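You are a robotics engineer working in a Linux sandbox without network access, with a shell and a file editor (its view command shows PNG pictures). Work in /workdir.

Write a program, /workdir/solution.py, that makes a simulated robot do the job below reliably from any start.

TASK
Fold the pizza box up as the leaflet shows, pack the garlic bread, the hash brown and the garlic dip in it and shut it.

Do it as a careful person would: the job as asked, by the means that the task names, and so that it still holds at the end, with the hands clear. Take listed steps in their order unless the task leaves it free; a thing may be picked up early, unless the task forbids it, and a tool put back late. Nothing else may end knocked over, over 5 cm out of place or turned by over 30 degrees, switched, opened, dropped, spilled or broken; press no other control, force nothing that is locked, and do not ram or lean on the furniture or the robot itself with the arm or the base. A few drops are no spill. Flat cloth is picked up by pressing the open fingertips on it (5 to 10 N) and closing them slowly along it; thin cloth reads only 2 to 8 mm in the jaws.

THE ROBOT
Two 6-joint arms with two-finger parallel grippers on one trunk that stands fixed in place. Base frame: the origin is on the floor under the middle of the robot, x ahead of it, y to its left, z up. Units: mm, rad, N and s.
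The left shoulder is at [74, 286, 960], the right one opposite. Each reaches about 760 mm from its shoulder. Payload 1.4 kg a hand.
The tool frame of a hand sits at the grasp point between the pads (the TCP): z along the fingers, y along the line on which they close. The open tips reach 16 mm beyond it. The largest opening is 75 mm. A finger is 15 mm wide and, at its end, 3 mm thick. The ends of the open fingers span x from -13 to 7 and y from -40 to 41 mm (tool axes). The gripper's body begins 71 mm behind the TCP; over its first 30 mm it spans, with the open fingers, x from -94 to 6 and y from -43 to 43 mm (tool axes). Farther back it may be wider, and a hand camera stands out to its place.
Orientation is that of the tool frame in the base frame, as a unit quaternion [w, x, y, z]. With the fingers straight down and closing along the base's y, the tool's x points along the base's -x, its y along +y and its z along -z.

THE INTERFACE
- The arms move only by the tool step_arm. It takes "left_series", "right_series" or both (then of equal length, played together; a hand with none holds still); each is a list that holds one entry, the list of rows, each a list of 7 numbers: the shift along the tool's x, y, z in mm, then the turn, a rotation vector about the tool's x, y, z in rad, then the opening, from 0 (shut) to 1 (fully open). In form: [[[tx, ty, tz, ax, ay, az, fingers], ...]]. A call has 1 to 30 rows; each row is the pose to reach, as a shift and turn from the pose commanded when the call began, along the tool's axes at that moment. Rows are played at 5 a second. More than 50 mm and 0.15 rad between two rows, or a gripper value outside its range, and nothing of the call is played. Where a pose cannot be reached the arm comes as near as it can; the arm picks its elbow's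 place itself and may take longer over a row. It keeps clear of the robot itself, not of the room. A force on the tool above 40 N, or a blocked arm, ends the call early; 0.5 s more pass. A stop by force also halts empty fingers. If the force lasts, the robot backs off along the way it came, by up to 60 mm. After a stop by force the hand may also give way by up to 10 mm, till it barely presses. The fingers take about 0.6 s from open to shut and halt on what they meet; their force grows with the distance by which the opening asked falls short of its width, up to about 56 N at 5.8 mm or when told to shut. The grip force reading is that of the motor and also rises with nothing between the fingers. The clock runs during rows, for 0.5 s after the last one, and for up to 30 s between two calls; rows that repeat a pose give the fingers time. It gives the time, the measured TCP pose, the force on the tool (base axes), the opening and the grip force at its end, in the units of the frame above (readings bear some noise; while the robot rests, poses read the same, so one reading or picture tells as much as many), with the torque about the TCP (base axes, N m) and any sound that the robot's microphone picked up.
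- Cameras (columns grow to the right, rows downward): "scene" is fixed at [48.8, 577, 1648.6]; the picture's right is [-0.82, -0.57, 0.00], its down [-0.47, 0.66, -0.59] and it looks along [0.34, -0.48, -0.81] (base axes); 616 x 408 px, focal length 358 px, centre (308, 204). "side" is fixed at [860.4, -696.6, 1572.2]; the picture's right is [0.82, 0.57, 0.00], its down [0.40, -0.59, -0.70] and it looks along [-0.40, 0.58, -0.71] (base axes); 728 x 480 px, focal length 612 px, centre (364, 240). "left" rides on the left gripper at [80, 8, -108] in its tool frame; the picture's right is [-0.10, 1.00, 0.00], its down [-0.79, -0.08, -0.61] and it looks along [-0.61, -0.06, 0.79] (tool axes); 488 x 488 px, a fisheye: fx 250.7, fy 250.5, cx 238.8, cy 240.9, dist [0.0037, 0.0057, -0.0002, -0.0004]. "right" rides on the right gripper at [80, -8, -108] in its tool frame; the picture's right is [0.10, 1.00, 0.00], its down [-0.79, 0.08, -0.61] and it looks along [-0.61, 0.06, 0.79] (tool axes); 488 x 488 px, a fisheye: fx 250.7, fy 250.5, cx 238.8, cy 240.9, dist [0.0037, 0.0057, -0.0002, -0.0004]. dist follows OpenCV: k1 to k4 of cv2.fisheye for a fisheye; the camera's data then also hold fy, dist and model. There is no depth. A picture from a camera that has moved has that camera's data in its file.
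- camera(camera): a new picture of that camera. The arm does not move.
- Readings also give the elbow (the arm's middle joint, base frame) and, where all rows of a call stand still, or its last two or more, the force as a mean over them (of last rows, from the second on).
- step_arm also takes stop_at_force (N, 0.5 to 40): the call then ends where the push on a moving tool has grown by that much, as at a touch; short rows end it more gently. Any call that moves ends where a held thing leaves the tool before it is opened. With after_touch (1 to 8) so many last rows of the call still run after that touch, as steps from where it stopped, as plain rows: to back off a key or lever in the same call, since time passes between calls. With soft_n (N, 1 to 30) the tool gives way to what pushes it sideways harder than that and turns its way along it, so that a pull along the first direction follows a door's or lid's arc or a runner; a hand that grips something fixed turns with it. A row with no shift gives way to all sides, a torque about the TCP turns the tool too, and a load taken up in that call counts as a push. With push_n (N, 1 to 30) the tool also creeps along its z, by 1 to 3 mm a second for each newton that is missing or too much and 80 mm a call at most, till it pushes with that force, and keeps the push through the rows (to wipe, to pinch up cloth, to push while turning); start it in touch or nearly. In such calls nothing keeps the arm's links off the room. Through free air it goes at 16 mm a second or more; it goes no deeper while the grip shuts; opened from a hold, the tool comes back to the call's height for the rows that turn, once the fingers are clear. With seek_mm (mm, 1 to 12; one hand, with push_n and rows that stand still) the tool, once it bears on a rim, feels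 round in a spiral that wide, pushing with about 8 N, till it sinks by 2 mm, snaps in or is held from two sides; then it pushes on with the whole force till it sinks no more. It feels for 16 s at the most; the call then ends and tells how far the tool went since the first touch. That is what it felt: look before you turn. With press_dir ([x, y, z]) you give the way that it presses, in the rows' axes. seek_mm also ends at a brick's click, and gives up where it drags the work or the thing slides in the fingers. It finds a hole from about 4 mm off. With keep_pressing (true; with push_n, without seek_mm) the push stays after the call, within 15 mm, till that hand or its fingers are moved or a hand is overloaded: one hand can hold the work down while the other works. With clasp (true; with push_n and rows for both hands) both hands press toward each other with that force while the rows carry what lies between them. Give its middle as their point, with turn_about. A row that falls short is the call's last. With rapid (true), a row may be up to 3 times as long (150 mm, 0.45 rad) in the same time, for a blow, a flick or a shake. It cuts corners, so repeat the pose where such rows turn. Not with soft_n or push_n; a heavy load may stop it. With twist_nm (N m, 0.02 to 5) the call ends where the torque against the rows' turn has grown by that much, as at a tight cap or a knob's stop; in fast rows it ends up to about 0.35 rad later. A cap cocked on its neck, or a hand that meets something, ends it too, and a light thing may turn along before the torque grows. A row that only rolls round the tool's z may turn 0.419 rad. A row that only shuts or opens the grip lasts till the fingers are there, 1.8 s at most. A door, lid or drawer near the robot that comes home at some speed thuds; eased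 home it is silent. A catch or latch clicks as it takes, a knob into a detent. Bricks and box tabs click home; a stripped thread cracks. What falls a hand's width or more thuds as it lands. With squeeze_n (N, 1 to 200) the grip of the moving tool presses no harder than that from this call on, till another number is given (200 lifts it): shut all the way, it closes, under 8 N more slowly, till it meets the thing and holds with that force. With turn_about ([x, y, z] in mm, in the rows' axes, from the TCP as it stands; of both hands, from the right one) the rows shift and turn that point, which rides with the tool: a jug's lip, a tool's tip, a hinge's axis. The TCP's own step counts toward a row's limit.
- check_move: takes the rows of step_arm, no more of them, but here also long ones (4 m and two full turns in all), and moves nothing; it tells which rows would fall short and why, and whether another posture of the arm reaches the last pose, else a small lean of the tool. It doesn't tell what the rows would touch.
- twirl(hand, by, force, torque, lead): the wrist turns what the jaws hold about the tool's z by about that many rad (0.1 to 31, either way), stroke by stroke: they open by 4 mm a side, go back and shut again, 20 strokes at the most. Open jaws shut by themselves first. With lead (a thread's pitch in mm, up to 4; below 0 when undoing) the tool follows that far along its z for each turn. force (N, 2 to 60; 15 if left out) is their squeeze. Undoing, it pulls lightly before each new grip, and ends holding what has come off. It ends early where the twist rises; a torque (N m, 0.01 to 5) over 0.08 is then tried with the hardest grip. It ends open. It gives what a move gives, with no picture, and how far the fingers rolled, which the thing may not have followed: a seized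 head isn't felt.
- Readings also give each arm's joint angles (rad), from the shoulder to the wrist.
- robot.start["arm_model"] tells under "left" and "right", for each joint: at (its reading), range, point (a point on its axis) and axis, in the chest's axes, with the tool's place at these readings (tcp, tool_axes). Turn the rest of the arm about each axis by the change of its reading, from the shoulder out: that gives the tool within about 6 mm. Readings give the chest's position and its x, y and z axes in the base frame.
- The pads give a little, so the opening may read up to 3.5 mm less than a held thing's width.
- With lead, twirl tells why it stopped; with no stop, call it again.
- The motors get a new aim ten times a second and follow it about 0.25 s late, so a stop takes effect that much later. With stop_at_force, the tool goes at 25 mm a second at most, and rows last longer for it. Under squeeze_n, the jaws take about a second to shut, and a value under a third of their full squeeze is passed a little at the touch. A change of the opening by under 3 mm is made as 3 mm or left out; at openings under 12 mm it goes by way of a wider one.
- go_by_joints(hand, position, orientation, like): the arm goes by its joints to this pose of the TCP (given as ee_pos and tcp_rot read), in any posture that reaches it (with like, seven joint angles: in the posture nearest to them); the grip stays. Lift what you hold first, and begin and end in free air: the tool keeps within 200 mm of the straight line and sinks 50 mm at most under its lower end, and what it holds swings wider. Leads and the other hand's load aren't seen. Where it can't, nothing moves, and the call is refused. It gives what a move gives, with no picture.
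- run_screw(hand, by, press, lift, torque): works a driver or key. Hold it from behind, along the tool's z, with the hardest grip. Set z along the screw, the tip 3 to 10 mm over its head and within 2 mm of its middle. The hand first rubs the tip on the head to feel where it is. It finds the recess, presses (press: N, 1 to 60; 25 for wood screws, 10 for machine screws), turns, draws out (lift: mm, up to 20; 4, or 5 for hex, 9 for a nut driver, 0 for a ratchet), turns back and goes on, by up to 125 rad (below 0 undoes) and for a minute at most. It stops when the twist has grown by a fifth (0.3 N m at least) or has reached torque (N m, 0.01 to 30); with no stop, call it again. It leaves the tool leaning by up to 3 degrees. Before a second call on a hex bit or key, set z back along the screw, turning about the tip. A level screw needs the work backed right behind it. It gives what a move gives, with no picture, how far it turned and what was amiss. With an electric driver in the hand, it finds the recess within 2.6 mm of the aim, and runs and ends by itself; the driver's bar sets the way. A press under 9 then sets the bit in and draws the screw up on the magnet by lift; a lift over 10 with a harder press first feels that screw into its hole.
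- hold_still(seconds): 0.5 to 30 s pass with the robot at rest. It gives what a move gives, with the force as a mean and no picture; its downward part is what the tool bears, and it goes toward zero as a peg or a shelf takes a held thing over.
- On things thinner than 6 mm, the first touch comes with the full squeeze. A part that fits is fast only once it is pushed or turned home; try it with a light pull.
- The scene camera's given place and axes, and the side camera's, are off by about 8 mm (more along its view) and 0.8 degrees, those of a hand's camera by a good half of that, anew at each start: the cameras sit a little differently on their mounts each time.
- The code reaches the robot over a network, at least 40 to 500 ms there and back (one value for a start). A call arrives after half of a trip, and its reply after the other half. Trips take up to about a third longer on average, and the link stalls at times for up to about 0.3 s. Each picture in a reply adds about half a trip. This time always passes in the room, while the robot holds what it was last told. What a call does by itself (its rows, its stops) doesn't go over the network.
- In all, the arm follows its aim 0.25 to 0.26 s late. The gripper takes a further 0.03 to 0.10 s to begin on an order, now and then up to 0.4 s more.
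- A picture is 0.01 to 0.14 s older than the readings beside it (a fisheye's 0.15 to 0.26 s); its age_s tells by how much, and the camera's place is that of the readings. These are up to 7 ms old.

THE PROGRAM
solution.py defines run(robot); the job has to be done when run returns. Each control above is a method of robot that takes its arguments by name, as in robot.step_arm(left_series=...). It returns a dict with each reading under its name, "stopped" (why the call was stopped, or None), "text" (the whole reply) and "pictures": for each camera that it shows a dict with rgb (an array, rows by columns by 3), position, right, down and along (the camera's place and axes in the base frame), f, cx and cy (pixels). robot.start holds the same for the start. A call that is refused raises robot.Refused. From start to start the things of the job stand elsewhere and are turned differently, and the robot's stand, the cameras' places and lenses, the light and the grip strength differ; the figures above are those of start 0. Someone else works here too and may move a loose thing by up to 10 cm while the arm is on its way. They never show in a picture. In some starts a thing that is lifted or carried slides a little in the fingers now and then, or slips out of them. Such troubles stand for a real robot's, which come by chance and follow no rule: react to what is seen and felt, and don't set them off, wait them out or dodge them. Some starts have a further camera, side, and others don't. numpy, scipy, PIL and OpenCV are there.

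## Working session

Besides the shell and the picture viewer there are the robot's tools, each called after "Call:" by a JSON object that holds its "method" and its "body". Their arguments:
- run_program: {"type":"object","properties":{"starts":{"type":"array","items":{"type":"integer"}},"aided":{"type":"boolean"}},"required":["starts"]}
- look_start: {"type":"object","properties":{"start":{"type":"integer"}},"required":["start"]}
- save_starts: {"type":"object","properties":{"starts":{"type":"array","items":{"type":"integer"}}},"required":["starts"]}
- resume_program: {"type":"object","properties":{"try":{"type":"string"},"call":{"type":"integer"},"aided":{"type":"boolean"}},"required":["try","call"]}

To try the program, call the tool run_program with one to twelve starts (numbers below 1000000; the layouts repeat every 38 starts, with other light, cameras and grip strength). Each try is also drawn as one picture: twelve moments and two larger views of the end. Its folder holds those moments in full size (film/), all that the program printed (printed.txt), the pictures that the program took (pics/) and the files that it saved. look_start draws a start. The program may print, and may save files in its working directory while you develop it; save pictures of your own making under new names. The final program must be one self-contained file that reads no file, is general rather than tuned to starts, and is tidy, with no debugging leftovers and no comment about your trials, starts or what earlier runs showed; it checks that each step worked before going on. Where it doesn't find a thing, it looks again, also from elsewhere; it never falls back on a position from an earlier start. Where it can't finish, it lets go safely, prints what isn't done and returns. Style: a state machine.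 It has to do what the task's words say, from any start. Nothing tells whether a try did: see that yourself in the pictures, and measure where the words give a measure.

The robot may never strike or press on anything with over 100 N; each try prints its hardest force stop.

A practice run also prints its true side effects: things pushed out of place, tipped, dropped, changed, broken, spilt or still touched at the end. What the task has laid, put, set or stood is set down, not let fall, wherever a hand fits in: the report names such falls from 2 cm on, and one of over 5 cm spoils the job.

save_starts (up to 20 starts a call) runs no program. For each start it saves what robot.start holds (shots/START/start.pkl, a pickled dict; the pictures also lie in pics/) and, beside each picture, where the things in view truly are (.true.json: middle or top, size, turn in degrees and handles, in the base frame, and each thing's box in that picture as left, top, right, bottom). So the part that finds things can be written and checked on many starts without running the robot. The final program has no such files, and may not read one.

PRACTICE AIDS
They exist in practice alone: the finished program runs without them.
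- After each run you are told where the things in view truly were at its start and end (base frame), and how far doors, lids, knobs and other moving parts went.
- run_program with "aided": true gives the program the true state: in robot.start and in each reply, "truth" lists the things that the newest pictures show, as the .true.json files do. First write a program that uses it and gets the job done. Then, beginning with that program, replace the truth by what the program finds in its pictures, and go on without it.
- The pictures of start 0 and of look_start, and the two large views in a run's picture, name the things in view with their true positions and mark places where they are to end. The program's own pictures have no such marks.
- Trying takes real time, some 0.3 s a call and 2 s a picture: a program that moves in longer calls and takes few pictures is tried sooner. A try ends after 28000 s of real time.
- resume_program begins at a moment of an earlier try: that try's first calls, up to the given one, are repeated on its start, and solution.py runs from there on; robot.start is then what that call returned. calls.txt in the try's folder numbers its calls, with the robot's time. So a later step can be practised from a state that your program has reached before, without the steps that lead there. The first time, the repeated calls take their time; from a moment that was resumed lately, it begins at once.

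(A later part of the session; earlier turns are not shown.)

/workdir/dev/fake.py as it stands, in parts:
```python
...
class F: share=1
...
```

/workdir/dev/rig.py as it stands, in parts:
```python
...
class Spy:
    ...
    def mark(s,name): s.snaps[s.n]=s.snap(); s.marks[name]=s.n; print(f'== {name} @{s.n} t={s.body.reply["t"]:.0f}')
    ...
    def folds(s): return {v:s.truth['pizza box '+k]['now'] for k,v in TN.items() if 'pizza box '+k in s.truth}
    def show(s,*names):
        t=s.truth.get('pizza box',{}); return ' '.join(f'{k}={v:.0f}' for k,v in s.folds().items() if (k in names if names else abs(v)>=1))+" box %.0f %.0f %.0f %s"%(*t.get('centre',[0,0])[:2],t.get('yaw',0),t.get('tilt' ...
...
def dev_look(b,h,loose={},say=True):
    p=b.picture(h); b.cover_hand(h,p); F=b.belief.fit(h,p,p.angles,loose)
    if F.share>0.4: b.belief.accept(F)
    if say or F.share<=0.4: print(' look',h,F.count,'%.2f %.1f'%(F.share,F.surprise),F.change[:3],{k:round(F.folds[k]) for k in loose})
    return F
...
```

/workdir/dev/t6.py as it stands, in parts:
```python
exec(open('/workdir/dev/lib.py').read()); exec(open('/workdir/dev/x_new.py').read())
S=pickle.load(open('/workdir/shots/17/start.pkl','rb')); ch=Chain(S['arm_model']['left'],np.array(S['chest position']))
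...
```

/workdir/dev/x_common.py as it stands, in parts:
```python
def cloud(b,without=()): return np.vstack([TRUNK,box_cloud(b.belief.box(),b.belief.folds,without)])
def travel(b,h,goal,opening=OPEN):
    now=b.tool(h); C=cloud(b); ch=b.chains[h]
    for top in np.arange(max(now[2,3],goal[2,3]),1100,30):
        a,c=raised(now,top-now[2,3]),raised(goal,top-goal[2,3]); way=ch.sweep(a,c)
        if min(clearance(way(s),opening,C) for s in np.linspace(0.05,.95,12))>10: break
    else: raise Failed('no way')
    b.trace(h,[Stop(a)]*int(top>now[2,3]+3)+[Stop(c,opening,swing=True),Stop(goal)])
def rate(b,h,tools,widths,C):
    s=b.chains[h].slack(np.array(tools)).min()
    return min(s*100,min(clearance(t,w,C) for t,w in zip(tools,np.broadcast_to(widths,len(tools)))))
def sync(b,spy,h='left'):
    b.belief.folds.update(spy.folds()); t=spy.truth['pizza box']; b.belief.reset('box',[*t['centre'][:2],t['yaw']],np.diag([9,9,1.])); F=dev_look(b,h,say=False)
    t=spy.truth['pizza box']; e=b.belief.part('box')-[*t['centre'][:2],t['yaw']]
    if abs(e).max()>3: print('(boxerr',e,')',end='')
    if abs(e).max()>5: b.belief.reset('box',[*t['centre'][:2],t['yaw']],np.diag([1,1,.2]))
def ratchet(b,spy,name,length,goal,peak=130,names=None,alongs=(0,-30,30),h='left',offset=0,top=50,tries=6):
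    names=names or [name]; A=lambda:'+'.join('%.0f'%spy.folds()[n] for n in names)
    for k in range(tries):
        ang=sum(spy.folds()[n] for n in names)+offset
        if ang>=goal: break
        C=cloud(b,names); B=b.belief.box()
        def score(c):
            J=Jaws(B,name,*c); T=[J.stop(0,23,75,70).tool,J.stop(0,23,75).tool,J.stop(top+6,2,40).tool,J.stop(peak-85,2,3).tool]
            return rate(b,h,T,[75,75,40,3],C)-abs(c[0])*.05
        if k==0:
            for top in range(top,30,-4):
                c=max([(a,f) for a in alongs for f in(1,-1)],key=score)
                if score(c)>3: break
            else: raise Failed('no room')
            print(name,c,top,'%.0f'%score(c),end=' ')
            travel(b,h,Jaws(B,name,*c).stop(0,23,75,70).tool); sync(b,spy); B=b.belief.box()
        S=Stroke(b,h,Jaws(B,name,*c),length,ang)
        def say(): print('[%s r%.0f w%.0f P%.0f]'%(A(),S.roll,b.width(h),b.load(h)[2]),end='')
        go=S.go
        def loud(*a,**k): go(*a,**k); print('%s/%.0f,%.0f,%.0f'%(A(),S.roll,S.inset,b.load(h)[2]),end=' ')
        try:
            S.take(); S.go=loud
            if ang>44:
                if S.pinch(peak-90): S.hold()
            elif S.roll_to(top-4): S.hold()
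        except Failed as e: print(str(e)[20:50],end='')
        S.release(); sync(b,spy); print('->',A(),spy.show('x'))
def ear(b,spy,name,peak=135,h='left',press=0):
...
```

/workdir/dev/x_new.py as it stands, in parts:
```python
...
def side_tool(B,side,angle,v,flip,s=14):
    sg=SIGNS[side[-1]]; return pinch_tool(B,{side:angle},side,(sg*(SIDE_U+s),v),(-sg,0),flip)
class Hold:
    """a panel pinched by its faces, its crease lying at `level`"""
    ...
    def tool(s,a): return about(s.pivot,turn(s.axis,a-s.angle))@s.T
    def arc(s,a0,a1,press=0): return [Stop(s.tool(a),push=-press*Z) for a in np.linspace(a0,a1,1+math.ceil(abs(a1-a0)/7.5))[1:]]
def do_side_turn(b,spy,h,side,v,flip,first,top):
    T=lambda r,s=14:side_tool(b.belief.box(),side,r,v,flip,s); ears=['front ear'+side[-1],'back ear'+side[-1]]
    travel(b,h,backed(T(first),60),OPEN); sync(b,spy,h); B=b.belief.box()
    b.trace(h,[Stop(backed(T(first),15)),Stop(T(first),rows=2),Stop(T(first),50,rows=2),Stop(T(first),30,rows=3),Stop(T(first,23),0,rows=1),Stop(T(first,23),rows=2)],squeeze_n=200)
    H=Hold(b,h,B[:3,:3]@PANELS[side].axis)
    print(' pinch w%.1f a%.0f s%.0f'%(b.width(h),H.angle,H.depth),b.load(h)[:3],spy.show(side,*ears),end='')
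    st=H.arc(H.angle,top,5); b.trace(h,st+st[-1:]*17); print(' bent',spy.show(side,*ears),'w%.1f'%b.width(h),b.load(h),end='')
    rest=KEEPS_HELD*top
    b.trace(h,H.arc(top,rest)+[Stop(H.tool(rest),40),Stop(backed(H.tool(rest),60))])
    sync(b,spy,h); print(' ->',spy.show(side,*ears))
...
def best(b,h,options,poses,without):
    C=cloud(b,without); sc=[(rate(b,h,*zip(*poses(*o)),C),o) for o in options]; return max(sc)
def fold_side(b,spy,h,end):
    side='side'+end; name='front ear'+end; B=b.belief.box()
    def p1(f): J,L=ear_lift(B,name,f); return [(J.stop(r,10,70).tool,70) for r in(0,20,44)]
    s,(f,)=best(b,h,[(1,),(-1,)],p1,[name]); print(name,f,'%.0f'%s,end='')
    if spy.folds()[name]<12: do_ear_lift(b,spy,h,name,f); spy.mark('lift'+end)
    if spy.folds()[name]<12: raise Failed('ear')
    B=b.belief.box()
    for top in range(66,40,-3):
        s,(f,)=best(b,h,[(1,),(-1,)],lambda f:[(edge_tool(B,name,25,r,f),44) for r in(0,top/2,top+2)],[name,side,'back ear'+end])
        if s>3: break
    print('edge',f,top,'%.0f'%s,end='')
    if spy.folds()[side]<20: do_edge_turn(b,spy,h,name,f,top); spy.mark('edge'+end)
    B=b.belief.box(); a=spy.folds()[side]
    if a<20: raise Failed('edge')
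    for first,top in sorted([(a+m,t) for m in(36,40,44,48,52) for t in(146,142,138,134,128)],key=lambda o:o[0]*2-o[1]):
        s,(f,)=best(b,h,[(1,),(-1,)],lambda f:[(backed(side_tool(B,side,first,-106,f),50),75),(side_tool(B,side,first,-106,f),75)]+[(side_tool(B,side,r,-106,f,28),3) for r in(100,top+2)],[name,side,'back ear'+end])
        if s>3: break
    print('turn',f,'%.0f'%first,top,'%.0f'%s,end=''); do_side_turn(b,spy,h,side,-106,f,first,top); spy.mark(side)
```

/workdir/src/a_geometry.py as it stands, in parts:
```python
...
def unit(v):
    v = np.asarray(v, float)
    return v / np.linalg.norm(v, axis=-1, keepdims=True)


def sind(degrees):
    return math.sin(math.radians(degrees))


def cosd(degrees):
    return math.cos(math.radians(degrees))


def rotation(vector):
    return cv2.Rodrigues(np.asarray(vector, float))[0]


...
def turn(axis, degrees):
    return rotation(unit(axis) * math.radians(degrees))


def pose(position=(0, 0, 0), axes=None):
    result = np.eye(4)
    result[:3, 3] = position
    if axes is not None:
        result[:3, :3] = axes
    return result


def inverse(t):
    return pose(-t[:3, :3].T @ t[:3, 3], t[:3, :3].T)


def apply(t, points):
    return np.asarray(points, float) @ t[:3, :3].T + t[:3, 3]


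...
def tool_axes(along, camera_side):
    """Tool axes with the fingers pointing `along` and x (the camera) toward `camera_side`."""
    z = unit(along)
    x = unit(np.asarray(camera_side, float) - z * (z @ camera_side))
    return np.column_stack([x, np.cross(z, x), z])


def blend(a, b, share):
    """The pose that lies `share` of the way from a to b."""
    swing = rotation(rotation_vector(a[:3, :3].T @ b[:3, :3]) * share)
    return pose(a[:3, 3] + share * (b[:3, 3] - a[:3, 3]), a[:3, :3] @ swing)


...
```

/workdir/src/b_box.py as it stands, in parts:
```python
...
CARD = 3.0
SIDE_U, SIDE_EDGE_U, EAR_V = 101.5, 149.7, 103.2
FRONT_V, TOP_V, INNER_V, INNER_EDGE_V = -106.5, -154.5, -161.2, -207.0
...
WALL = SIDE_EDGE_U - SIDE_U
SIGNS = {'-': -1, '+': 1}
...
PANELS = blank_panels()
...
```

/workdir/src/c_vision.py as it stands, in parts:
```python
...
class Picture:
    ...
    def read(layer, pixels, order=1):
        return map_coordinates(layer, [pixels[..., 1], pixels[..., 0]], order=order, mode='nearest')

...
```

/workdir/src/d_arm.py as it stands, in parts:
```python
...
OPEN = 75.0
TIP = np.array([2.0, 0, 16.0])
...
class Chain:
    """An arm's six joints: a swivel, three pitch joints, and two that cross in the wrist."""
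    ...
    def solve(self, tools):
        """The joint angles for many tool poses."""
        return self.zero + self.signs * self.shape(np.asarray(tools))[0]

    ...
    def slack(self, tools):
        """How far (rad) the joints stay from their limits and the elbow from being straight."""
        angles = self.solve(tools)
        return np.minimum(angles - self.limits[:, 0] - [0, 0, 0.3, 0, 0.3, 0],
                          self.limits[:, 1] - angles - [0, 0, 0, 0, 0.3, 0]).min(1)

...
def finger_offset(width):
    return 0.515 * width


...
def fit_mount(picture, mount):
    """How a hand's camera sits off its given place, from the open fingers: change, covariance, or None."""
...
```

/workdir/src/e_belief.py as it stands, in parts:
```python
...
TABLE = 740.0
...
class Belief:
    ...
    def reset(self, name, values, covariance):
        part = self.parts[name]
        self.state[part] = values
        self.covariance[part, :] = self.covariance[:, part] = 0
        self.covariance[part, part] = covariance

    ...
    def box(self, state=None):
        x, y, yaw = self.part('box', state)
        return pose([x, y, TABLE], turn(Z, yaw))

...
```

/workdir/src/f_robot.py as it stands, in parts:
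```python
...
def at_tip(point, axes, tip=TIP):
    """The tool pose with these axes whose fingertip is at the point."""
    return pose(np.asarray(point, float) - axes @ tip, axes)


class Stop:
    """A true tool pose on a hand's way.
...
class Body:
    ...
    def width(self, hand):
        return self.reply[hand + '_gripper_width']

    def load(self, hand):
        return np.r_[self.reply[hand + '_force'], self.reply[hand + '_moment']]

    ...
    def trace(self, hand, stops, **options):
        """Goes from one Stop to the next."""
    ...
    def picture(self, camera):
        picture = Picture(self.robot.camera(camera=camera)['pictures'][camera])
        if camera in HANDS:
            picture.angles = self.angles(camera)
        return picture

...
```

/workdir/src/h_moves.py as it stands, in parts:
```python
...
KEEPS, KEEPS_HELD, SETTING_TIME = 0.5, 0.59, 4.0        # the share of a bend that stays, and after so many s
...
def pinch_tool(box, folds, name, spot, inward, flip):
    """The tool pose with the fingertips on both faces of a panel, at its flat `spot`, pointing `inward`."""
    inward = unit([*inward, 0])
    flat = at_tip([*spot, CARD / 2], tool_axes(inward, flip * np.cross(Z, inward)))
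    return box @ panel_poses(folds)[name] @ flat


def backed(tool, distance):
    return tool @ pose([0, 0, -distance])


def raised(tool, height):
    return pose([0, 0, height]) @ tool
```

Call:
{"method": "resume_program", "body": {"try": "030_start35", "call": 24, "aided": true}}

```text
start 35: the program ran to its end; ended at 117 s after 27 calls; force stops 1, the hardest at 41 N; side effects: none; picture: runs/031_start35/film.png
truly, at the start (base frame, mm): pizza box middle [405.0, 235.0, 741.0], turned -11.0 degrees; garlic bread middle [444.0, -226.0, 760.0], turned -170.0 degrees; pizza box inside top [406.0, 237.0, 743.0], turned -11.0 degrees; hash brown middle [444.0, -136.0, 759.0], turned -180.0 degrees; garlic dip middle [415.0, -56.0, 764.0], turned -162.0 degrees; pizza box left front ear middle [257.0, 129.0, 741.0], turned to -0.0 degrees (shut 90.0, open 0.0); pizza box front wall middle [380.0, 107.0, 741.0], turned to -0.0 degrees (shut 90.0, open 0.0); pizza box wall top middle [375.0, 80.0, 741.0], turned to 0.0 degrees (shut 90.0, open 0.0); pizza box inner wall middle [370.0, 53.0, 741.0], turned to 0.0 degrees (shut 90.0, open 0.0); pizza box left side middle [282.0, 259.0, 741.0], turned to 0.0 degrees (shut 90.0, open 0.0); pizza box right front ear middle [503.0, 81.0, 741.0], turned to -0.0 degrees (shut 90.0, open 0.0); order board middle [435.0, -142.0, 745.0], turned -174.0 degrees; pizza box right side middle [529.0, 211.0, 741.0], turned to 0.0 degrees (shut 90.0, open 0.0); pizza box left back ear middle [307.0, 387.0, 741.0], turned to 0.0 degrees (shut 90.0, open 0.0); pizza box back wall middle [431.0, 363.0, 741.0], turned to -0.0 degrees (shut 90.0, open 0.0); pizza box right back ear middle [554.0, 339.0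, 741.0], turned to 0.0 degrees (shut 90.0, open 0.0)
truly, at the end (base frame, mm): pizza box middle [405.0, 336.0, 742.0], turned -10.0 degrees; garlic bread middle [444.0, -226.0, 760.0], turned -170.0 degrees; pizza box inside top [406.0, 337.0, 743.0], turned -10.0 degrees; hash brown middle [444.0, -136.0, 759.0], turned -180.0 degrees; garlic dip middle [415.0, -56.0, 764.0], turned -162.0 degrees; pizza box left front ear middle [265.0, 228.0, 760.0], turned to 18.0 degrees (shut 90.0, open 0.0); pizza box left side middle [284.0, 358.0, 752.0], turned to 25.9 degrees (shut 90.0, open 0.0); pizza box front wall middle [382.0, 207.0, 741.0], turned to 0.0 degrees (shut 90.0, open 0.0); pizza box wall top middle [377.0, 180.0, 742.0], turned to 0.1 degrees (shut 90.0, open 0.0); pizza box inner wall middle [372.0, 154.0, 742.0], turned to 0.0 degrees (shut 90.0, open 0.0); pizza box right front ear middle [486.0, 186.0, 765.0], turned to -1.1 degrees (shut 90.0, open 0.0); pizza box left back ear middle [308.0, 486.0, 752.0], turned to 0.2 degrees (shut 90.0, open 0.0); pizza box right side middle [509.0, 317.0, 765.0], turned to 80.7 degrees (shut 90.0, open 0.0); pizza box back wall middle [429.0, 464.0, 742.0], turned to -0.1 degrees (shut 90.0, open 0.0); order board middle [435.0, -142.0, 745.0], turned -174.0 degrees; pizza box right back ear middle [533.0, 445.0, 765.0], turned to -2.3 degrees (shut 90.0, open 0.0)
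truly, parts that move: pizza box left front ear turns from 90 (shut) to 0 (open) degrees: -0 at the start, -0 to 45.8 on the way, 18 at the end; pizza box front wall turns from 90 (shut) to 0 (open) degrees: -0 at the start, -0 to 0.6 on the way, 0 at the end; pizza box wall top turns from 90 (shut) to 0 (open) degrees: 0 at the start, 0 to 0.1 on the way, 0.1 at the end; pizza box inner wall turns from 90 (shut) to 0 (open) degrees: 0 at the start, 0 to 0 on the way, 0 at the end; pizza box left side turns from 90 (shut) to 0 (open) degrees: 0 at the start, 0 to 50.6 on the way, 25.9 at the end; pizza box right front ear turns from 90 (shut) to 0 (open) degrees: -0 at the start, -13.7 to 49.5 on the way, -1.1 at the end; pizza box right side turns from 90 (shut) to 0 (open) degrees: 0 at the start, -0.1 to 143.3 on the way, 80.7 at the end; pizza box left back ear turns from 90 (shut) to 0 (open) degrees: 0 at the start, 0 to 0.2 on the way, 0.2 at the end
front ear+ 1 -5edge -1 60 5turn 1 75 146 4 pinch w2.2 a72 s33 [-2.1  0.6  5.3] side+=71 front ear+=1 back ear+=0 box 343 299 -11  bent side+=143 front ear+=-14 back ear+=-16 box 345 299 -11 1 w3.4 [ 0.   0.4  9.8 -0.1  0.5 -0. ] -> side+=81 front ear+=-1 back ear+=-2 box 346 297 -11 
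== side+ @30 t=68
 drag  box 390 327 -10 
 drag  box 401 329 -10 
== drag @36 t=79
front ear- 1 -11 took w65.5 g10 [-1.2 -0.6 21.9] bent front ear-=46 box 404 334 -10  w55.2 g10 [-2.3 -4.8 10.5] -> front ear-=18 box 404 335 -11 
== lift- @42 t=96
edge -1 51 7 edge w41.4 side-=0 front ear-=18 box 404 335 -11  bent side-=51 front ear-=18 box 406 336 -10  w41.4 [-2.5  0.2  6.9  0.1 -0.2  0. ] -> side-=26 front ear-=18 box 405 336 -10 
== edge- @48 t=111
turn -1 66 134 9FAILED the left arm stopped: stopped in row 4 (left hand): the force on the tool passed its limit at 41 N (the readings are from after the stop); the commanded pose is now the measured one
```

```bash
cd /workdir; python3 dev/calls.py 031_start35 48 52 left side-; python3 - <<'E'
s=open('dev/x_new.py').read()
s=s.replace('''def do_side_turn(b,spy,h,side,v,flip,first,top):
    T=lambda r,s=14:side_tool(b.belief.box(),side,r,v,flip,s); ears=['front ear'+side[-1],'back ear'+side[-1]]
    travel(b,h,backed(T(first),60),OPEN); sync(b,spy,h); B=b.belief.box()
    b.trace(h,[Stop(backed(T(first),15)),Stop(T(first),rows=2),Stop(T(first),50,rows=2),Stop(T(first),30,rows=3),Stop(T(first,23),0,rows=1),Stop(T(first,23),rows=2)],squeeze_n=200)
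''','''def entry_tool(B,side,now,first,v,flip,width=56,length=WALL):
    """the open hand, leaning to `first`, round a panel that stands at `now`: the outer fingertip just over the table"""
    T=side_tool(B,side,first,v,flip,0); out=B[:3,:3]@np.cross(Z,PANELS[side].axis); n=T[:3,1]*np.sign(T[:3,1]@out)
    far=length*sind(first-now)+CARD/2+6; s=max(10,((far+2)*cosd(first)+2)/sind(first))
    return pose(n*(far-finger_offset(width))-s*T[:3,2])@T
def do_side_turn(b,spy,h,side,v,flip,first,top):
    now=spy.folds()[side]; T=lambda:entry_tool(b.belief.box(),side,now,first,v,flip); ears=['front ear'+side[-1],'back ear'+side[-1]]
    travel(b,h,backed(T(),55),56); sync(b,spy,h); B=b.belief.box()
    b.trace(h,[Stop(backed(T(),15)),Stop(T(),rows=2),Stop(T(),30,rows=3),Stop(backed(T(),10),0,rows=1),Stop(backed(T(),10),rows=2)],squeeze_n=200)
''')
s=s.replace("[(backed(side_tool(B,side,first,-106,f),50),75),(side_tool(B,side,first,-106,f),75)]","[(backed(entry_tool(B,side,a,first,-106,f),55),56),(entry_tool(B,side,a,first,-106,f),56)]")
open('dev/x_new.py','w').write(s)
E
cat > dev/e22.py <<'E'
def experiment(b,spy):
    fold_side(b,spy,'left','-')
    ear(b,spy,'front ear+',press=3); spy.mark('e1')
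    ear(b,spy,'front ear-',press=3); spy.mark('e2')
    ear(b,spy,'back ear+',press=3); spy.mark('e3')
    ear(b,spy,'back ear-',press=3); spy.mark('e4')
E
dev/mk dev/e22.py 031_start35 48
```

```text
49 -167,-107,54 / -97,-107,85 z 24,-0 w75 g0 F 0,-1,2 box 405,336,-10 26 
51 -145,-105,3 / -75,-105,34 z 24,-0 w75 g0 F -2,3,10 box 405,336,-10 26 STOP
```

Call:
{"method": "resume_program", "body": {"try": "031_start35", "call": 48, "aided": true}}

```text
start 35: the program ran to its end; ended at 118 s after 3 calls; force stops 1, the hardest at 40 N; side effects: order box left side is still touched; order box left front ear is still touched; picture: runs/032_start35/film.png
truly, at the start (base frame, mm): pizza box middle [405.0, 235.0, 741.0], turned -11.0 degrees; garlic bread middle [444.0, -226.0, 760.0], turned -170.0 degrees; pizza box inside top [406.0, 237.0, 743.0], turned -11.0 degrees; hash brown middle [444.0, -136.0, 759.0], turned -180.0 degrees; garlic dip middle [415.0, -56.0, 764.0], turned -162.0 degrees; pizza box left front ear middle [257.0, 129.0, 741.0], turned to -0.0 degrees (shut 90.0, open 0.0); pizza box front wall middle [380.0, 107.0, 741.0], turned to -0.0 degrees (shut 90.0, open 0.0); pizza box wall top middle [375.0, 80.0, 741.0], turned to 0.0 degrees (shut 90.0, open 0.0); pizza box inner wall middle [370.0, 53.0, 741.0], turned to 0.0 degrees (shut 90.0, open 0.0); pizza box left side middle [282.0, 259.0, 741.0], turned to 0.0 degrees (shut 90.0, open 0.0); pizza box right front ear middle [503.0, 81.0, 741.0], turned to -0.0 degrees (shut 90.0, open 0.0); order board middle [435.0, -142.0, 745.0], turned -174.0 degrees; pizza box right side middle [529.0, 211.0, 741.0], turned to 0.0 degrees (shut 90.0, open 0.0);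 pizza box left back ear middle [307.0, 387.0, 741.0], turned to 0.0 degrees (shut 90.0, open 0.0); pizza box back wall middle [431.0, 363.0, 741.0], turned to -0.0 degrees (shut 90.0, open 0.0); pizza box right back ear middle [554.0, 339.0, 741.0], turned to 0.0 degrees (shut 90.0, open 0.0)
truly, at the end (base frame, mm): pizza box middle [435.0, 323.0, 742.0], turned -11.0 degrees; garlic bread middle [444.0, -226.0, 760.0], turned -170.0 degrees; pizza box inside top [435.0, 325.0, 743.0], turned -11.0 degrees; hash brown middle [444.0, -136.0, 759.0], turned -180.0 degrees; garlic dip middle [415.0, -56.0, 764.0], turned -162.0 degrees; pizza box left front ear middle [295.0, 216.0, 760.0], turned to -0.7 degrees (shut 90.0, open 0.0); pizza box left side middle [320.0, 346.0, 760.0], turned to 51.0 degrees (shut 90.0, open 0.0); pizza box front wall middle [410.0, 195.0, 742.0], turned to 0.6 degrees (shut 90.0, open 0.0); pizza box wall top middle [405.0, 168.0, 742.0], turned to 0.1 degrees (shut 90.0, open 0.0); pizza box inner wall middle [399.0, 142.0, 742.0], turned to 0.0 degrees (shut 90.0, open 0.0); pizza box left back ear middle [345.0, 474.0, 760.0], turned to 0.2 degrees (shut 90.0, open 0.0); pizza box right front ear middle [513.0, 173.0, 765.0], turned to -1.1 degrees (shut 90.0, open 0.0); pizza box right side middle [538.0, 303.0, 765.0], turned to 80.5 degrees (shut 90.0, open 0.0); pizza box back wall middle [460.0, 452.0, 742.0], turned to -0.0 degrees (shut 90.0, open 0.0); order board middle [435.0, -142.0, 745.0], turned -174.0 degrees; pizza box right back ear middle [564.0, 431.0, 765.0], turned to -2.3 degrees (shut 90.0, open 0.0)
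truly, parts that move: pizza box left front ear turns from 90 (shut) to 0 (open) degrees: -0 at the start, -0.8 to 45.8 on the way, -0.7 at the end; pizza box front wall turns from 90 (shut) to 0 (open) degrees: -0 at the start, -0 to 0.6 on the way, 0.6 at the end; pizza box wall top turns from 90 (shut) to 0 (open) degrees: 0 at the start, 0 to 0.1 on the way, 0.1 at the end; pizza box inner wall turns from 90 (shut) to 0 (open) degrees: 0 at the start, 0 to 0 on the way, 0 at the end; pizza box left side turns from 90 (shut) to 0 (open) degrees: 0 at the start, 0 to 51 on the way, 51 at the end; pizza box right front ear turns from 90 (shut) to 0 (open) degrees: -0 at the start, -13.7 to 17.9 on the way, -1.1 at the end; pizza box right side turns from 90 (shut) to 0 (open) degrees: 0 at the start, 0 to 143.3 on the way, 80.5 at the end; pizza box left back ear turns from 90 (shut) to 0 (open) degrees: 0 at the start, 0 to 0.2 on the way, 0.2 at the end
front ear- 1 -6edge -1 51 6turn -1 74 134 9FAILED the left arm stopped: stopped in row 8 (left hand): the force on the tool passed its limit at 40 N (the readings are from after the stop); the commanded pose is now the measured one
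```

```bash
cd /workdir; python3 dev/calls.py 032_start35 48 52 left side- 'front ear-'; python3 dev/calls.py 031_start35 25 30 left side+ 'front ear+'; python3 - <<'E'
import pickle,glob
D=pickle.load(open(f'/workdir/runs/032_start35/log.pkl','rb'))
print(D['log'][-1]['reply']['text'][:420])
E
```

```text
49 -164,-108,58 / -109,-109,74 z 16,-0 w56 g0 F -0,-1,0 box 405,336,-10 26,18 
51 -129,-107,28 / -123,-106,30 z 22,-2 w6 g52 F -6,2,20 box 435,323,-11 51,-1 STOP
25 84,-106,85 / 159,-106,66 z -14,-0 w75 g0 F 1,-1,-0 box 366,297,-11 31,18 
27 109,-105,34 / 111,-105,33 z -19,-1 w2 g52 F -2,0,5 box 343,299,-11 71,1 
28 73,-105,23 / 75,-105,26 z 57,-1 w3 g52 F -0,0,10 box 345,299,-11 143,-14 
29 82,-103,94 / 124,-104,91 z -4,-1 w40 g0 F -0,-0,-1 box 346,297,-11 81,-1 
t: 117.4
left_ee_pos: [282.9, 246.8, 783.8]
left_tcp_rot: [0.113, -0.612, 0.764, -0.169]
left_force: [-5.5, 2.9, 20.2]
left_moment: [0.09, -0.57, 0.05]
left_gripper_width: 5.9
left_gripper_force: 51.9
left_joint angles: [-0.056, 0.0, 0.0, 2.878, -0.12, 1.429, 1.323]
left_elbow: [80.0, 300.9, 1224.1]
right_ee_pos: [304.3, -137.3, 1002.2]
right_tcp_rot: [0.001, -0.002, 1.0, 0.003]
right_force: [0.1, -1.7, 0.0]
right_mo
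```

```bash
cd /workdir; python3 - <<'E'
s=open('dev/x_new.py').read()
s=s.replace("""    b.trace(h,[Stop(backed(T(),15)),Stop(T(),rows=2),Stop(T(),30,rows=3),Stop(backed(T(),10),0,rows=1),Stop(backed(T(),10),rows=2)],squeeze_n=200)
""","""    b.trace(h,[Stop(backed(T(),15)),Stop(T(),rows=2),Stop(T(),30,rows=2),Stop(T(),0)],squeeze_n=14); print(' w%.0f'%b.width(h),spy.show(side),end='')
    G=side_tool(B,side,first,v,flip,35); b.trace(h,[Stop(G,rows=3),Stop(G,rows=3)],squeeze_n=200)
""").replace("st=H.arc(H.angle,top,5)","st=H.arc(H.angle,top,2)")
s=s.replace("for m in(36,40,44,48,52) for t in(146,142,138,134,128)],key=lambda o:o[0]*2-o[1])","for m in(32,36,40,44,48) for t in(146,142,138,134,128)],key=lambda o:o[0]-o[1])")
open('dev/x_new.py','w').write(s)
E
dev/mk dev/e22.py 031_start35 48
```

```text
(no output)
```

Call:
{"method": "resume_program", "body": {"try": "031_start35", "call": 48, "aided": true}}

```text
start 35: the program ran to its end; ended at 188 s after 26 calls; force stops 0; side effects: none; picture: runs/033_start35/film.png
truly, at the start (base frame, mm): pizza box middle [405.0, 235.0, 741.0], turned -11.0 degrees; garlic bread middle [444.0, -226.0, 760.0], turned -170.0 degrees; pizza box inside top [406.0, 237.0, 743.0], turned -11.0 degrees; hash brown middle [444.0, -136.0, 759.0], turned -180.0 degrees; garlic dip middle [415.0, -56.0, 764.0], turned -162.0 degrees; pizza box left front ear middle [257.0, 129.0, 741.0], turned to -0.0 degrees (shut 90.0, open 0.0); pizza box front wall middle [380.0, 107.0, 741.0], turned to -0.0 degrees (shut 90.0, open 0.0); pizza box wall top middle [375.0, 80.0, 741.0], turned to 0.0 degrees (shut 90.0, open 0.0); pizza box inner wall middle [370.0, 53.0, 741.0], turned to 0.0 degrees (shut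 90.0, open 0.0); pizza box left side middle [282.0, 259.0, 741.0], turned to 0.0 degrees (shut 90.0, open 0.0); pizza box right front ear middle [503.0, 81.0, 741.0], turned to -0.0 degrees (shut 90.0, open 0.0); order board middle [435.0, -142.0, 745.0], turned -174.0 degrees; pizza box right side middle [529.0, 211.0, 741.0], turned to 0.0 degrees (shut 90.0, open 0.0); pizza box left back ear middle [307.0, 387.0, 741.0], turned to 0.0 degrees (shut 90.0, open 0.0); pizza box back wall middle [431.0, 363.0, 741.0], turned to -0.0 degrees (shut 90.0, open 0.0); pizza box right back ear middle [554.0, 339.0, 741.0], turned to 0.0 degrees (shut 90.0, open 0.0)
truly, at the end (base frame, mm): pizza box middle [443.0, 347.0, 742.0], turned -21.0 degrees; garlic bread middle [444.0, -226.0, 760.0], turned -170.0 degrees; pizza box inside top [443.0, 348.0, 743.0], turned -21.0 degrees; hash brown middle [444.0, -136.0, 759.0], turned -180.0 degrees; garlic dip middle [415.0, -56.0, 764.0], turned -162.0 degrees; pizza box right back ear middle [588.0, 430.0, 765.0], turned to -2.2 degrees (shut 90.0, open 0.0); pizza box back wall middle [489.0, 469.0, 742.0], turned to -0.1 degrees (shut 90.0, open 0.0); pizza box right side middle [541.0, 309.0, 765.0], turned to 81.0 degrees (shut 90.0, open 0.0); pizza box right lid wing middle [644.0, 548.0, 742.0], turned to 0.6 degrees (shut 90.0, open 0.0); pizza box lid middle [534.0, 586.0, 741.0], turned to 0.1 degrees (shut 90.0, open 0.0); pizza box left back ear middle [388.0, 507.0, 765.0], turned to 0.2 degrees (shut 90.0, open 0.0); pizza box left side middle [342.0, 385.0, 765.0], turned to 74.6 degrees (shut 90.0, open 0.0); pizza box right front ear middle [475.0, 213.0, 769.0], turned to 68.8 degrees (shut 90.0, open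 0.0); pizza box left lid wing middle [427.0, 631.0, 742.0], turned to 0.0 degrees (shut 90.0, open 0.0); pizza box front wall middle [396.0, 225.0, 742.0], turned to 0.4 degrees (shut 90.0, open 0.0); pizza box lid flap middle [577.0, 699.0, 742.0], turned to 0.0 degrees (shut 90.0, open 0.0)
truly, parts that move: pizza box left front ear turns from 90 (shut) to 0 (open) degrees: -0 at the start, -0.7 to 133.4 on the way, 74.3 at the end; pizza box front wall turns from 90 (shut) to 0 (open) degrees: -0 at the start, -0 to 0.5 on the way, 0.4 at the end; pizza box wall top turns from 90 (shut) to 0 (open) degrees: 0 at the start, 0 to 0.1 on the way, -0 at the end; pizza box inner wall turns from 90 (shut) to 0 (open) degrees: 0 at the start, 0 to 0.1 on the way, 0.1 at the end; pizza box left side turns from 90 (shut) to 0 (open) degrees: 0 at the start, 0 to 131.8 on the way, 74.6 at the end; pizza box right front ear turns from 90 (shut) to 0 (open) degrees: -0 at the start, -1.2 to 121 on the way, 68.8 at the end; pizza box right side turns from 90 (shut) to 0 (open) degrees: 0 at the start, 0 to 86.1 on the way, 81 at the end; pizza box left back ear turns from 90 (shut) to 0 (open) degrees: 0 at the start, 0 to 0.2 on the way, 0.2 at the end
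front ear- 1 -6edge -1 51 6turn -1 74 134 9 w17 side-=29 box 417 334 -9  pinch w2.2 a72 s41 [1.4 0.2 0.4] side-=70 front ear-=1 back ear-=0 box 416 331 -11 1 bent side-=132 front ear-=0 back ear-=0 box 430 332 -10  w2.2 [ 0.5  0.4  3.  -0.1 -0.1 -0. ] -> side-=74 front ear-=8 back ear-=0 box 416 331 -10 
== side- @55 t=131
front ear+ (1, 135) 29
 w 2.5 side+=85 front ear+=-1 box 416 331 -10 
 bent side+=86 front ear+=121 box 442 347 -22 
 rest side+=81 front ear+=69 box 442 345 -22 
== e1 @62 t=150
front ear- (1, 135) 40
 w 2.5 side-=86 front ear-=8 box 442 345 -22 
 bent side-=87 front ear-=133 box 445 348 -21 
 rest side-=75 front ear-=74 box 443 347 -21 
== e2 @69 t=171
back ear+ (1, 70) -9
 w 0.0 side+=81 back ear+=-2 box 443 347 -21 
 bent side+=81 back ear+=-2 box 443 347 -21 
FAILED the left arm stopped: left hand out of reach, approached as far as the arm can: row 8 (row 8: joint 4 at its end (1 is at the shoulder); short by 11.0 mm and 0.0 rad)
```

```bash
cd /workdir
cat >> dev/x_new.py <<'E'
PARK={'left':pose([250,480,960],tool_axes(-Z,-X)),'right':pose([250,-400,960],tool_axes(-Z,-X))}
def park(b,h): travel(b,h,PARK[h])
def wall_tool(B,folds,side,v,flip,s=22):
    return side_tool(B,side,np.clip(folds[side],78,90),v,flip,s)
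def grab_wall(b,spy,h,side,v,goals=()):
    B=b.belief.box(); F=spy.folds()
    s,(f,)=best(b,h,[(1,),(-1,)],lambda f:[(wall_tool(G,F,side,v,f),30) for G in (B,*goals)],[side]); print('grab',side,f,'%.0f'%s,end='')
    travel(b,h,backed(wall_tool(B,F,side,v,f),60),36); sync(b,spy,h); T=wall_tool(b.belief.box(),F,side,v,f)
    b.trace(h,[Stop(T,pace=25),Stop(T),Stop(T,0)],squeeze_n=30); print(' w%.1f'%b.width(h),end='')
    return inverse(b.belief.box())@T
def do_carry(b,spy,h,side,v,goal):
    G=pose([*goal[:2],TABLE],turn(Z,goal[2])); K=grab_wall(b,spy,h,side,v,[G]); B=b.belief.box()
    b.trace(h,[Stop(raised(B@K,4)),Stop(raised(G@K,4),pace=25),Stop(G@K,rows=2),Stop(G@K,36),Stop(backed(G@K,60))]); sync(b,spy,h); print(' carried',spy.show(side))
def calibrate_right(b,spy):
    h='right'; B=b.belief.box(); foot=b.chains[h].points[0]; b.belief.folds.update(spy.folds())
    for k,(p,roll,tilt,lean) in enumerate((((0,-190,150),0,25,0),((-40,-170,130),60,20,15),((-40,-170,130),-60,20,-15),((-30,-120,110),0,45,0))):
        p=apply(B,p); out=unit((p-foot)*[1,1,0]); R=tool_axes(turn(np.cross(out,Z),tilt)@turn(out,lean)@-Z,turn(Z,roll)@-out)
        if b.chains[h].slack([at_tip(p,R)])[0]<0.02: print('skip',h,k); continue
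        b.trace(h,[Stop(at_tip(p,R),swing=True),Stop(at_tip(p,R))])
        if k==0: b.belief.reset(h,*fit_mount(b.picture(h),b.mounts[h]))
        dev_look(b,h)
def front_tool(B,angle,u,flip,s): return pinch_tool(B,{'front':angle},'front',(u,FRONT_V-s),(0,1),flip)
def do_front_up(b,spy,top=88):
    K=grab_wall(b,spy,'left','side-',30); B=b.belief.box(); u=-55; e=33; h='right'
    s,(f,)=best(b,h,[(1,),(-1,)],lambda f:[(front_tool(B,a,u,f,28),10) for a in(e+3,60,top)],['front','top','inner']); print(' front',f,'%.0f'%s)
    R=front_tool(B,e,u,f,0)[:3,:3]; low=TIP-np.sign(R[2,1])*Y*finger_offset(70)
    T=at_tip(apply(B,[u,-142,5]),R,low); out=-B[:3,1]
    travel(b,h,pose(out*45+Z*70)@T,70); dev_look(b,h); 
    b.trace('left',[Stop(raised(B@K,58),pace=20),Stop(raised(B@K,58))]); dev_look(b,h) if 0 else b.picture(h); print(' lifted',spy.show('front','side-'))
    b.trace(h,[Stop(pose(out*80+Z*25)@T),Stop(pose(out*50+Z*3)@T),Stop(T,pace=20),Stop(T)]); b.picture(h); print(' under',spy.show('front','top','inner'),b.load(h)[:3])
    b.trace('left',[Stop(B@K,pace=15),Stop(B@K),Stop(B@K,36),Stop(backed(B@K,60))]); print(' lowered',spy.show('front','top','inner'),b.load(h)[:3]); park(b,'left')
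    G=front_tool(B,e+2,u,f,30)
    b.trace(h,[Stop(blend(T,G,k/6),70-k*10) for k in range(1,7)]+[Stop(G,0),Stop(G)],squeeze_n=200)
    H=Hold(b,h,B[:3,:3]@PANELS['front'].axis); print(' pinch w%.1f a%.0f s%.0f'%(b.width(h),H.angle,H.depth),b.load(h)[:3],spy.show('front','top','inner'))
    st=H.arc(H.angle,top,2); b.trace(h,st+st[-1:]*15); print(' bent',spy.show(),b.load(h))
    rest=KEEPS_HELD*top; b.trace(h,H.arc(top,rest)+[Stop(H.tool(rest),40),Stop(backed(H.tool(rest),90))]); sync(b,spy,h); print(' ->',spy.show())
def inner_tool(B,front,bend,flip,u=0): return pinch_tool(B,{'front':front,'inner':bend},'inner',(u,INNER_V-5),(0,1),flip)
def do_hook(b,spy,h='left',low=22,top=130):
    B=b.belief.box(); F=spy.folds(); f0=F['front']; a0=F['top']+F['inner']
    s,(f,)=best(b,h,[(1,),(-1,)],lambda f:[(backed(inner_tool(B,f0,a0,f),55),40),(inner_tool(B,low,60,f),3),(inner_tool(B,low,top,f),3)],['front','top','inner','front ear+','front ear-']); print('hook',f,'%.0f'%s,end='')
    travel(b,h,backed(inner_tool(B,f0,a0,f),60),40); sync(b,spy,h); B=b.belief.box(); T=inner_tool(B,f0,a0,f)
    b.trace(h,[Stop(T,pace=25),Stop(T),Stop(T,0)],squeeze_n=200); print(' w%.1f'%b.width(h),spy.show('front','top','inner'))
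    st=[Stop(inner_tool(B,np.interp(a,[0,50],[f0,low]),a,f),push=-6*Z) for a in np.linspace(a0,top,18)[1:]]
    b.trace(h,st+st[-1:]*15); print(' bent',spy.show(),b.load(h))
    rest=KEEPS_HELD*top; st=[Stop(inner_tool(B,np.interp(a,[rest,top],[low+12,low]),a,f)) for a in np.linspace(top,rest,8)[1:]]; T=st[-1].tool
    b.trace(h,st+[Stop(T,40),Stop(backed(T,70))]); sync(b,spy,h); print(' ->',spy.show())
def do_pin(b,spy,h,spot,press=22,lean=25):
    B=b.belief.box(); opts=[(tool_axes(turn(B[:3,0],-lean)@-Z,turn(Z,a)@B[:3,1]),) for a in(0,180,90,-90)]
    s,(R,)=best(b,h,opts[:2],lambda R:[(at_tip(apply(B,[*spot,CARD+3]),R),OPEN)],['back','lid']); print('pin %.0f'%s,end='')
    T=at_tip(apply(B,[*spot,CARD]),R); travel(b,h,raised(T,60),OPEN)
    b.trace(h,[Stop(raised(T,10)),Stop(T,rows=2),Stop(T,push=-press*Z,rows=3)]); print(b.load(h)[:3]); return T
def straddle(B,flip,u,lean,v,z,w,push=0,down=0,**k):
    R=tool_axes(B[:3,:3]@[0,sind(lean),-cosd(lean)],flip*B[:3,0]); tip=TIP-np.sign(R[:,1]@B[:3,1])*Y*finger_offset(w)
    return Stop(at_tip(apply(B,[u,v,z]),R,tip),w,push=push*B[:3,1]-down*Z,tip=tip,**k)
def do_roll(b,spy,u=-15):
    h='right'; P=do_pin(b,spy,'left',(0,125)); B=b.belief.box(); f0=spy.folds()['front']; say=lambda n:print(' '+n,spy.show(),'w%.1f'%b.width(h),b.load(h)[:3])
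    s,(f,)=best(b,h,[(1,),(-1,)],lambda f:[(straddle(B,f,u,*a).tool,a[-1]) for a in((40,-150,10,70),(40,-108,36,60),(-3,-108,16,30))],['front','top','inner','front ear+','front ear-']); print('roll',f,'%.0f'%s)
    def at(a,push,w=70,lean=40,gap=0):
        v,z=FRONT_V-36*cosd(a)-1.5*sind(a),1.5+36*sind(a)-1.5*cosd(a); d=max(0,13*sind(90-lean-a))+gap
        return straddle(B,f,u,lean,v-d*cosd(lean),max(4,z-d*sind(lean)),w,push)
    T=at(f0,0,gap=6).tool; travel(b,h,backed(T,70),70); sync(b,spy,h); B=b.belief.box(); T=at(f0,0,gap=6).tool
    b.trace(h,[Stop(T,pace=25)]+[at(a,np.interp(a,[f0,90],[1,7]),np.interp(a,[f0,90],[70,56])) for a in np.linspace(f0,90,8)]+[at(90,7,56)]); b.picture(h); say('up')
    b.trace(h,[straddle(B,f,u,l,-108,z,w,7,d) for l,z,w,d in((33,37,52,0),(26,37,48,2),(19,37,45,4),(12,36,44,5),(5,34,43,5),(0,30,42,5),(0,25,40,5),(0,20,36,5),(0,20,36,5))],squeeze_n=200); b.picture(h); say('over')
    b.trace(h,[straddle(B,f,u,l,-108,z,w,p,d) for l,z,w,p,d in((0,17,31,6,5),(-1,15,26,5,5),(-2,14,20,4,4),(-2,14,14,3,4),(-2,14,0,3,4),(-2,14,0,3,4),(-2,14,0,3,8),(-2,14,0,3,8))]); b.picture(h); say('shut')
    T=b.tool(h); b.trace(h,[Stop(T,40),Stop(raised(T,80))]); b.trace('left',[Stop(raised(P,80))]); sync(b,spy,h); say('->')
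E
cat > dev/e23.py <<'E'
def experiment(b,spy):
    do_carry(b,spy,'left','side-',0,(365,235,0)); spy.mark('carry')
    ear(b,spy,'back ear+',peak=145,press=7)
    ear(b,spy,'back ear-',peak=145,press=7); spy.mark('e4')
    park(b,'left'); calibrate_right(b,spy); park(b,'right'); spy.mark('calr')
    do_front_up(b,spy); park(b,'right'); spy.mark('front')
    do_hook(b,spy); spy.mark('hook')
    do_roll(b,spy); spy.mark('roll')
E
dev/mk dev/e23.py; python3 dev/fake.py 17 2>&1 | tail -32 | cut -c1-150;  dev/mk dev/e23.py 033_start35 69
```

```text
grab side- 1 18LIMIT -0.15514360936397398
 w0.0 carried side-=0 box 364 249 -5 
== carry @3 t=11
back ear+ (-1, 145) 33
LIMIT -1.216217811474735
LIMIT -1.0940209314182707
 w 0.0 side+=0 back ear+=0 box 364 249 -5 
 bent side+=0 back ear+=0 box 364 249 -5 
LIMIT -1.0820875807737462
 rest side+=0 back ear+=0 box 364 249 -5 
back ear- (-1, 145) 24
LIMIT -1.1375317837761385
LIMIT -0.35841882461175545
LIMIT -0.32951953216124713
 w 0.0 side-=0 back ear-=0 box 364 249 -5 
 bent side-=0 back ear-=0 box 364 249 -5 
LIMIT -1.0250303050789802
 rest side-=0 back ear-=0 box 364 249 -5 
== e4 @14 t=58
FAILED no way
```

Call:
{"method": "resume_program", "body": {"try": "033_start35", "call": 69, "aided": true}}

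```text
start 35: the program ran to its end; ended at 213 s after 15 calls; force stops 0; side effects: none; picture: runs/034_start35/film.png
truly, at the start (base frame, mm): pizza box middle [405.0, 235.0, 741.0], turned -11.0 degrees; garlic bread middle [444.0, -226.0, 760.0], turned -170.0 degrees; pizza box inside top [406.0, 237.0, 743.0], turned -11.0 degrees; hash brown middle [444.0, -136.0, 759.0], turned -180.0 degrees; garlic dip middle [415.0, -56.0, 764.0], turned -162.0 degrees; pizza box left front ear middle [257.0, 129.0, 741.0], turned to -0.0 degrees (shut 90.0, open 0.0); pizza box front wall middle [380.0, 107.0, 741.0], turned to -0.0 degrees (shut 90.0, open 0.0); pizza box wall top middle [375.0, 80.0, 741.0], turned to 0.0 degrees (shut 90.0, open 0.0); pizza box inner wall middle [370.0, 53.0, 741.0], turned to 0.0 degrees (shut 90.0, open 0.0); pizza box left side middle [282.0, 259.0, 741.0], turned to 0.0 degrees (shut 90.0, open 0.0); pizza box right front ear middle [503.0, 81.0, 741.0], turned to -0.0 degrees (shut 90.0, open 0.0); order board middle [435.0, -142.0, 745.0], turned -174.0 degrees; pizza box right side middle [529.0, 211.0, 741.0], turned to 0.0 degrees (shut 90.0, open 0.0); pizza box left back ear middle [307.0, 387.0, 741.0], turned to 0.0 degrees (shut 90.0, open 0.0); pizza box back wall middle [431.0, 363.0, 741.0], turned to -0.0 degrees (shut 90.0, open 0.0); pizza box right back ear middle [554.0, 339.0, 741.0], turned to 0.0 degrees (shut 90.0, open 0.0)
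truly, at the end (base frame, mm): pizza box middle [397.0, 211.0, 742.0], turned 15.0 degrees; garlic bread middle [446.0, -230.0, 760.0], turned -169.0 degrees; pizza box inside top [396.0, 212.0, 743.0], turned 15.0 degrees; hash brown middle [445.0, -140.0, 759.0], turned -179.0 degrees; garlic dip middle [416.0, -60.0, 764.0], turned -161.0 degrees; pizza box left back ear middle [259.0, 308.0, 765.0], turned to 0.1 degrees (shut 90.0, open 0.0); pizza box left lid wing middle [217.0, 431.0, 742.0], turned to 0.0 degrees (shut 90.0, open 0.0); pizza box back wall middle [363.0, 337.0, 742.0], turned to -0.2 degrees (shut 90.0, open 0.0); pizza box left side middle [293.0, 183.0, 765.0], turned to 74.5 degrees (shut 90.0, open 0.0); pizza box lid middle [330.0, 458.0, 741.0], turned to 0.1 degrees (shut 90.0, open 0.0); pizza box right back ear middle [446.0, 341.0, 770.0], turned to 70.0 degrees (shut 90.0, open 0.0); pizza box left front ear middle [348.0, 82.0, 772.0], turned to 74.3 degrees (shut 90.0, open 0.0); pizza box right side middle [499.0, 239.0, 765.0], turned to 79.2 degrees (shut 90.0, open 0.0); pizza box lid flap middle [298.0, 575.0, 742.0], turned to 0.0 degrees (shut 90.0, open 0.0); pizza box right lid wing middle [441.0, 492.0, 742.0], turned to 0.6 degrees (shut 90.0, open 0.0); order board middle [436.0, -146.0, 745.0], turned -173.0 degrees
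truly, parts that move: pizza box left front ear turns from 90 (shut) to 0 (open) degrees: -0 at the start, -0.7 to 133.4 on the way, 74.3 at the end; pizza box front wall turns from 90 (shut) to 0 (open) degrees: -0 at the start, -0 to 0.6 on the way, 0.6 at the end; pizza box wall top turns from 90 (shut) to 0 (open) degrees: 0 at the start, 0 to 0.1 on the way, -0 at the end; pizza box inner wall turns from 90 (shut) to 0 (open) degrees: 0 at the start, 0 to 0.1 on the way, 0.1 at the end; pizza box left side turns from 90 (shut) to 0 (open) degrees: 0 at the start, 0 to 131.8 on the way, 74.5 at the end; pizza box right front ear turns from 90 (shut) to 0 (open) degrees: -0 at the start, -1.2 to 121 on the way, 68.7 at the end; pizza box right side turns from 90 (shut) to 0 (open) degrees: 0 at the start, 0 to 86.1 on the way, 79.2 at the end; pizza box left back ear turns from 90 (shut) to 0 (open) degrees: 0 at the start, 0 to 0.2 on the way, 0.1 at the end
grab side- -1 18 w2.2 carried side-=75 box 365 234 0 
== carry @74 t=183
back ear+ (-1, 145) 38
 w 2.5 side+=85 back ear+=-2 box 365 234 0 
 bent side+=84 back ear+=123 box 397 211 15 
 rest side+=79 back ear+=70 box 397 211 15 
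back ear- (-1, 145) 11
FAILED the left arm stopped: left hand out of reach, approached as far as the arm can: row 2 (row 2: the arm would meet the robot's body; short by 21.0 mm and 0.0 rad)
```

```bash
cd /workdir; python3 - <<'E'
exec(open('/workdir/dev/lib.py').read())
D=pickle.load(open('runs/034_start35/log.pkl','rb')); e=D['log'][-1]; print(e['reply']['text'][-700:]); T0=e['cmd']['left']; ch=Chain(D['model']['left'],np.array([0,0,960.]))
for r in e['kw']['left_series'][0][:4]:
    T=T0@pose(r[:3],rotation(r[3:6])); print(T[:3,3],T[:3,0].round(2)*10,T[:3,2]*10,np.degrees(ch.solve([T])[0]))
print(e['reply']['left_ee_pos'],np.degrees(e['reply']['left_joint angles']),[ (x['n'],x['name'],len(x['kw'].get('left_series',[[]])[0])) for x in D['log'][-4:]])
E
```

```text
t_joint angles: [-0.38, -0.468, 0.0, 2.875, 0.438, 1.524, 1.415]
left_elbow: [-32.1, 262.9, 1195.9]
left hand out of reach, approached as far as the arm can: row 2 (row 2: the arm would meet the robot's body; short by 21.0 mm and 0.0 rad)
right_ee_pos: [304.3, -137.3, 1002.2]
right_tcp_rot: [0.001, -0.002, 1.0, 0.003]
right_force: [-0.5, -0.1, -0.1]
right_moment: [-0.06, 0.03, 0.01]
right_gripper_width: 75.0
right_gripper_force: 0.0
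right_joint angles: [0.511, 0.227, 0.0, 1.484, 1.428, 1.567, 0.508]
right_elbow: [129.1, -260.9, 1216.9]
left joints allow a turn about the tool's z of: [1.396, 0.0]
chest position: [0.2, 0.1, 959.9]
chest axes: [[1.0, 0.0, 0.0], [0.0, 1.0, 0.0], [0.0, 0.0, 1.0]]
[239.2 317.5 827.6] [ 2.2 -9.8 -0. ] [ 2.9  0.7 -9.6] [-22.1 -27.4 164.   26.5  87.4  80.9]
[245.6 318.9 804.8] [ 2.2 -9.8 -0. ] [ 2.9  0.7 -9.6] [-21.6 -18.7 166.5  15.3  87.5  81.5]
[251.9 320.3 781.9] [ 2.2 -9.8 -0. ] [ 2.9  0.7 -9.6] [-21.2  -8.1 168.1   3.1  87.6  82. ]
[251.9 320.3 781.9] [ 2.2 -9.8 -0. ] [ 2.9  0.7 -9.6] [-21.2  -8.1 168.1   3.1  87.6  82. ]
[239.8, 316.4, 824.6] [-21.8 -26.8   0.  164.7  25.1  87.3  81.1] [(81, 'camera', 0), (82, 'step_arm', 15), (83, 'camera', 0), (84, 'step_arm', 6)]
```

```bash
cd /workdir; python3 - <<'E'
s=open('src/d_arm.py').read()
s=s.replace("self.limits[:, 1] - angles - [0, 0, 0, 0, 0.3, 0]).min(1)","self.limits[:, 1] - angles - [0, 0, 0.22, 0, 0.3, 0]).min(1)")
open('src/d_arm.py','w').write(s)
s=open('dev/x_common.py').read()
s=s[:s.index('def ratchet')]
open('dev/x_common.py','w').write(s)
E
cat >> dev/x_new.py <<'E'
def ear(b,spy,name,peak=145,h='left',press=9):
    sg=SIGNS[name[-1]]; way=-1 if 'front' in name else 1; side='side'+name[-1]; now=spy.folds()[name]; s0=spy.folds()[side]
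    def tool(a,f,B,s=86): return pinch_tool(B,{side:s,name:a},name,(sg*126,way*(EAR_V+36)),(-sg,0),f)
    C=cloud(b,[name,side]); B=b.belief.box()
    def score(c): return rate(b,h,[backed(tool(now,c[0],B,s0),60),tool(now,c[0],B,s0)]+[tool(a,c[0],B) for a in np.linspace(now,c[1],6)],[40,40]+[5]*6,C)
    for top in (peak,peak-15,120,100):
        c=max([(f,top) for f in(1,-1)],key=score)
        if score(c)>3: break
    print(name,c,'%.0f'%score(c),end=''); f=c[0]
    travel(b,h,backed(tool(now,f,B,s0),60),40); sync(b,spy); B=b.belief.box(); mid=apply(B,[sg*SIDE_U,-way*10,0])
    def pressed(a,**k): T=tool(a,f,B); return Stop(T,push=-press*Z,tip=apply(inverse(T),mid),**k)
    b.trace(h,[Stop(tool(now,f,B,s0),pace=25),Stop(tool(now,f,B,s0)),Stop(tool(now,f,B,s0),0),pressed(now,rows=2)],squeeze_n=200); print(' w %.1f'%b.width(h),b.load(h),end='')
    st=[pressed(a) for a in np.linspace(now,top,1+math.ceil((top-now)/7.8))[1:]]
    b.trace(h,st+st[-1:]*15); print(' bent',spy.show(name,side),b.load(h),end='')
    rest=KEEPS_HELD*top
    b.trace(h,[pressed(a) for a in np.linspace(top,rest,1+math.ceil((top-rest)/7.8))[1:]]+[Stop(tool(rest,f,B,s0)),Stop(tool(rest,f,B,s0),35),Stop(backed(tool(rest,f,B,s0),60))])
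    sync(b,spy); print(' ->',spy.show(name,side))
E
sed -i 's/do_carry(b,spy,.left.,.side-.,0,(365,235,0)); spy.mark(.carry.)/do_carry(b,spy,"left","side-",0,(385,250,0)); spy.mark("carry")/; s/,peak=145,press=7//' dev/e23.py; dev/mk dev/e23.py 033_start35 69
```

```text
(no output)
```

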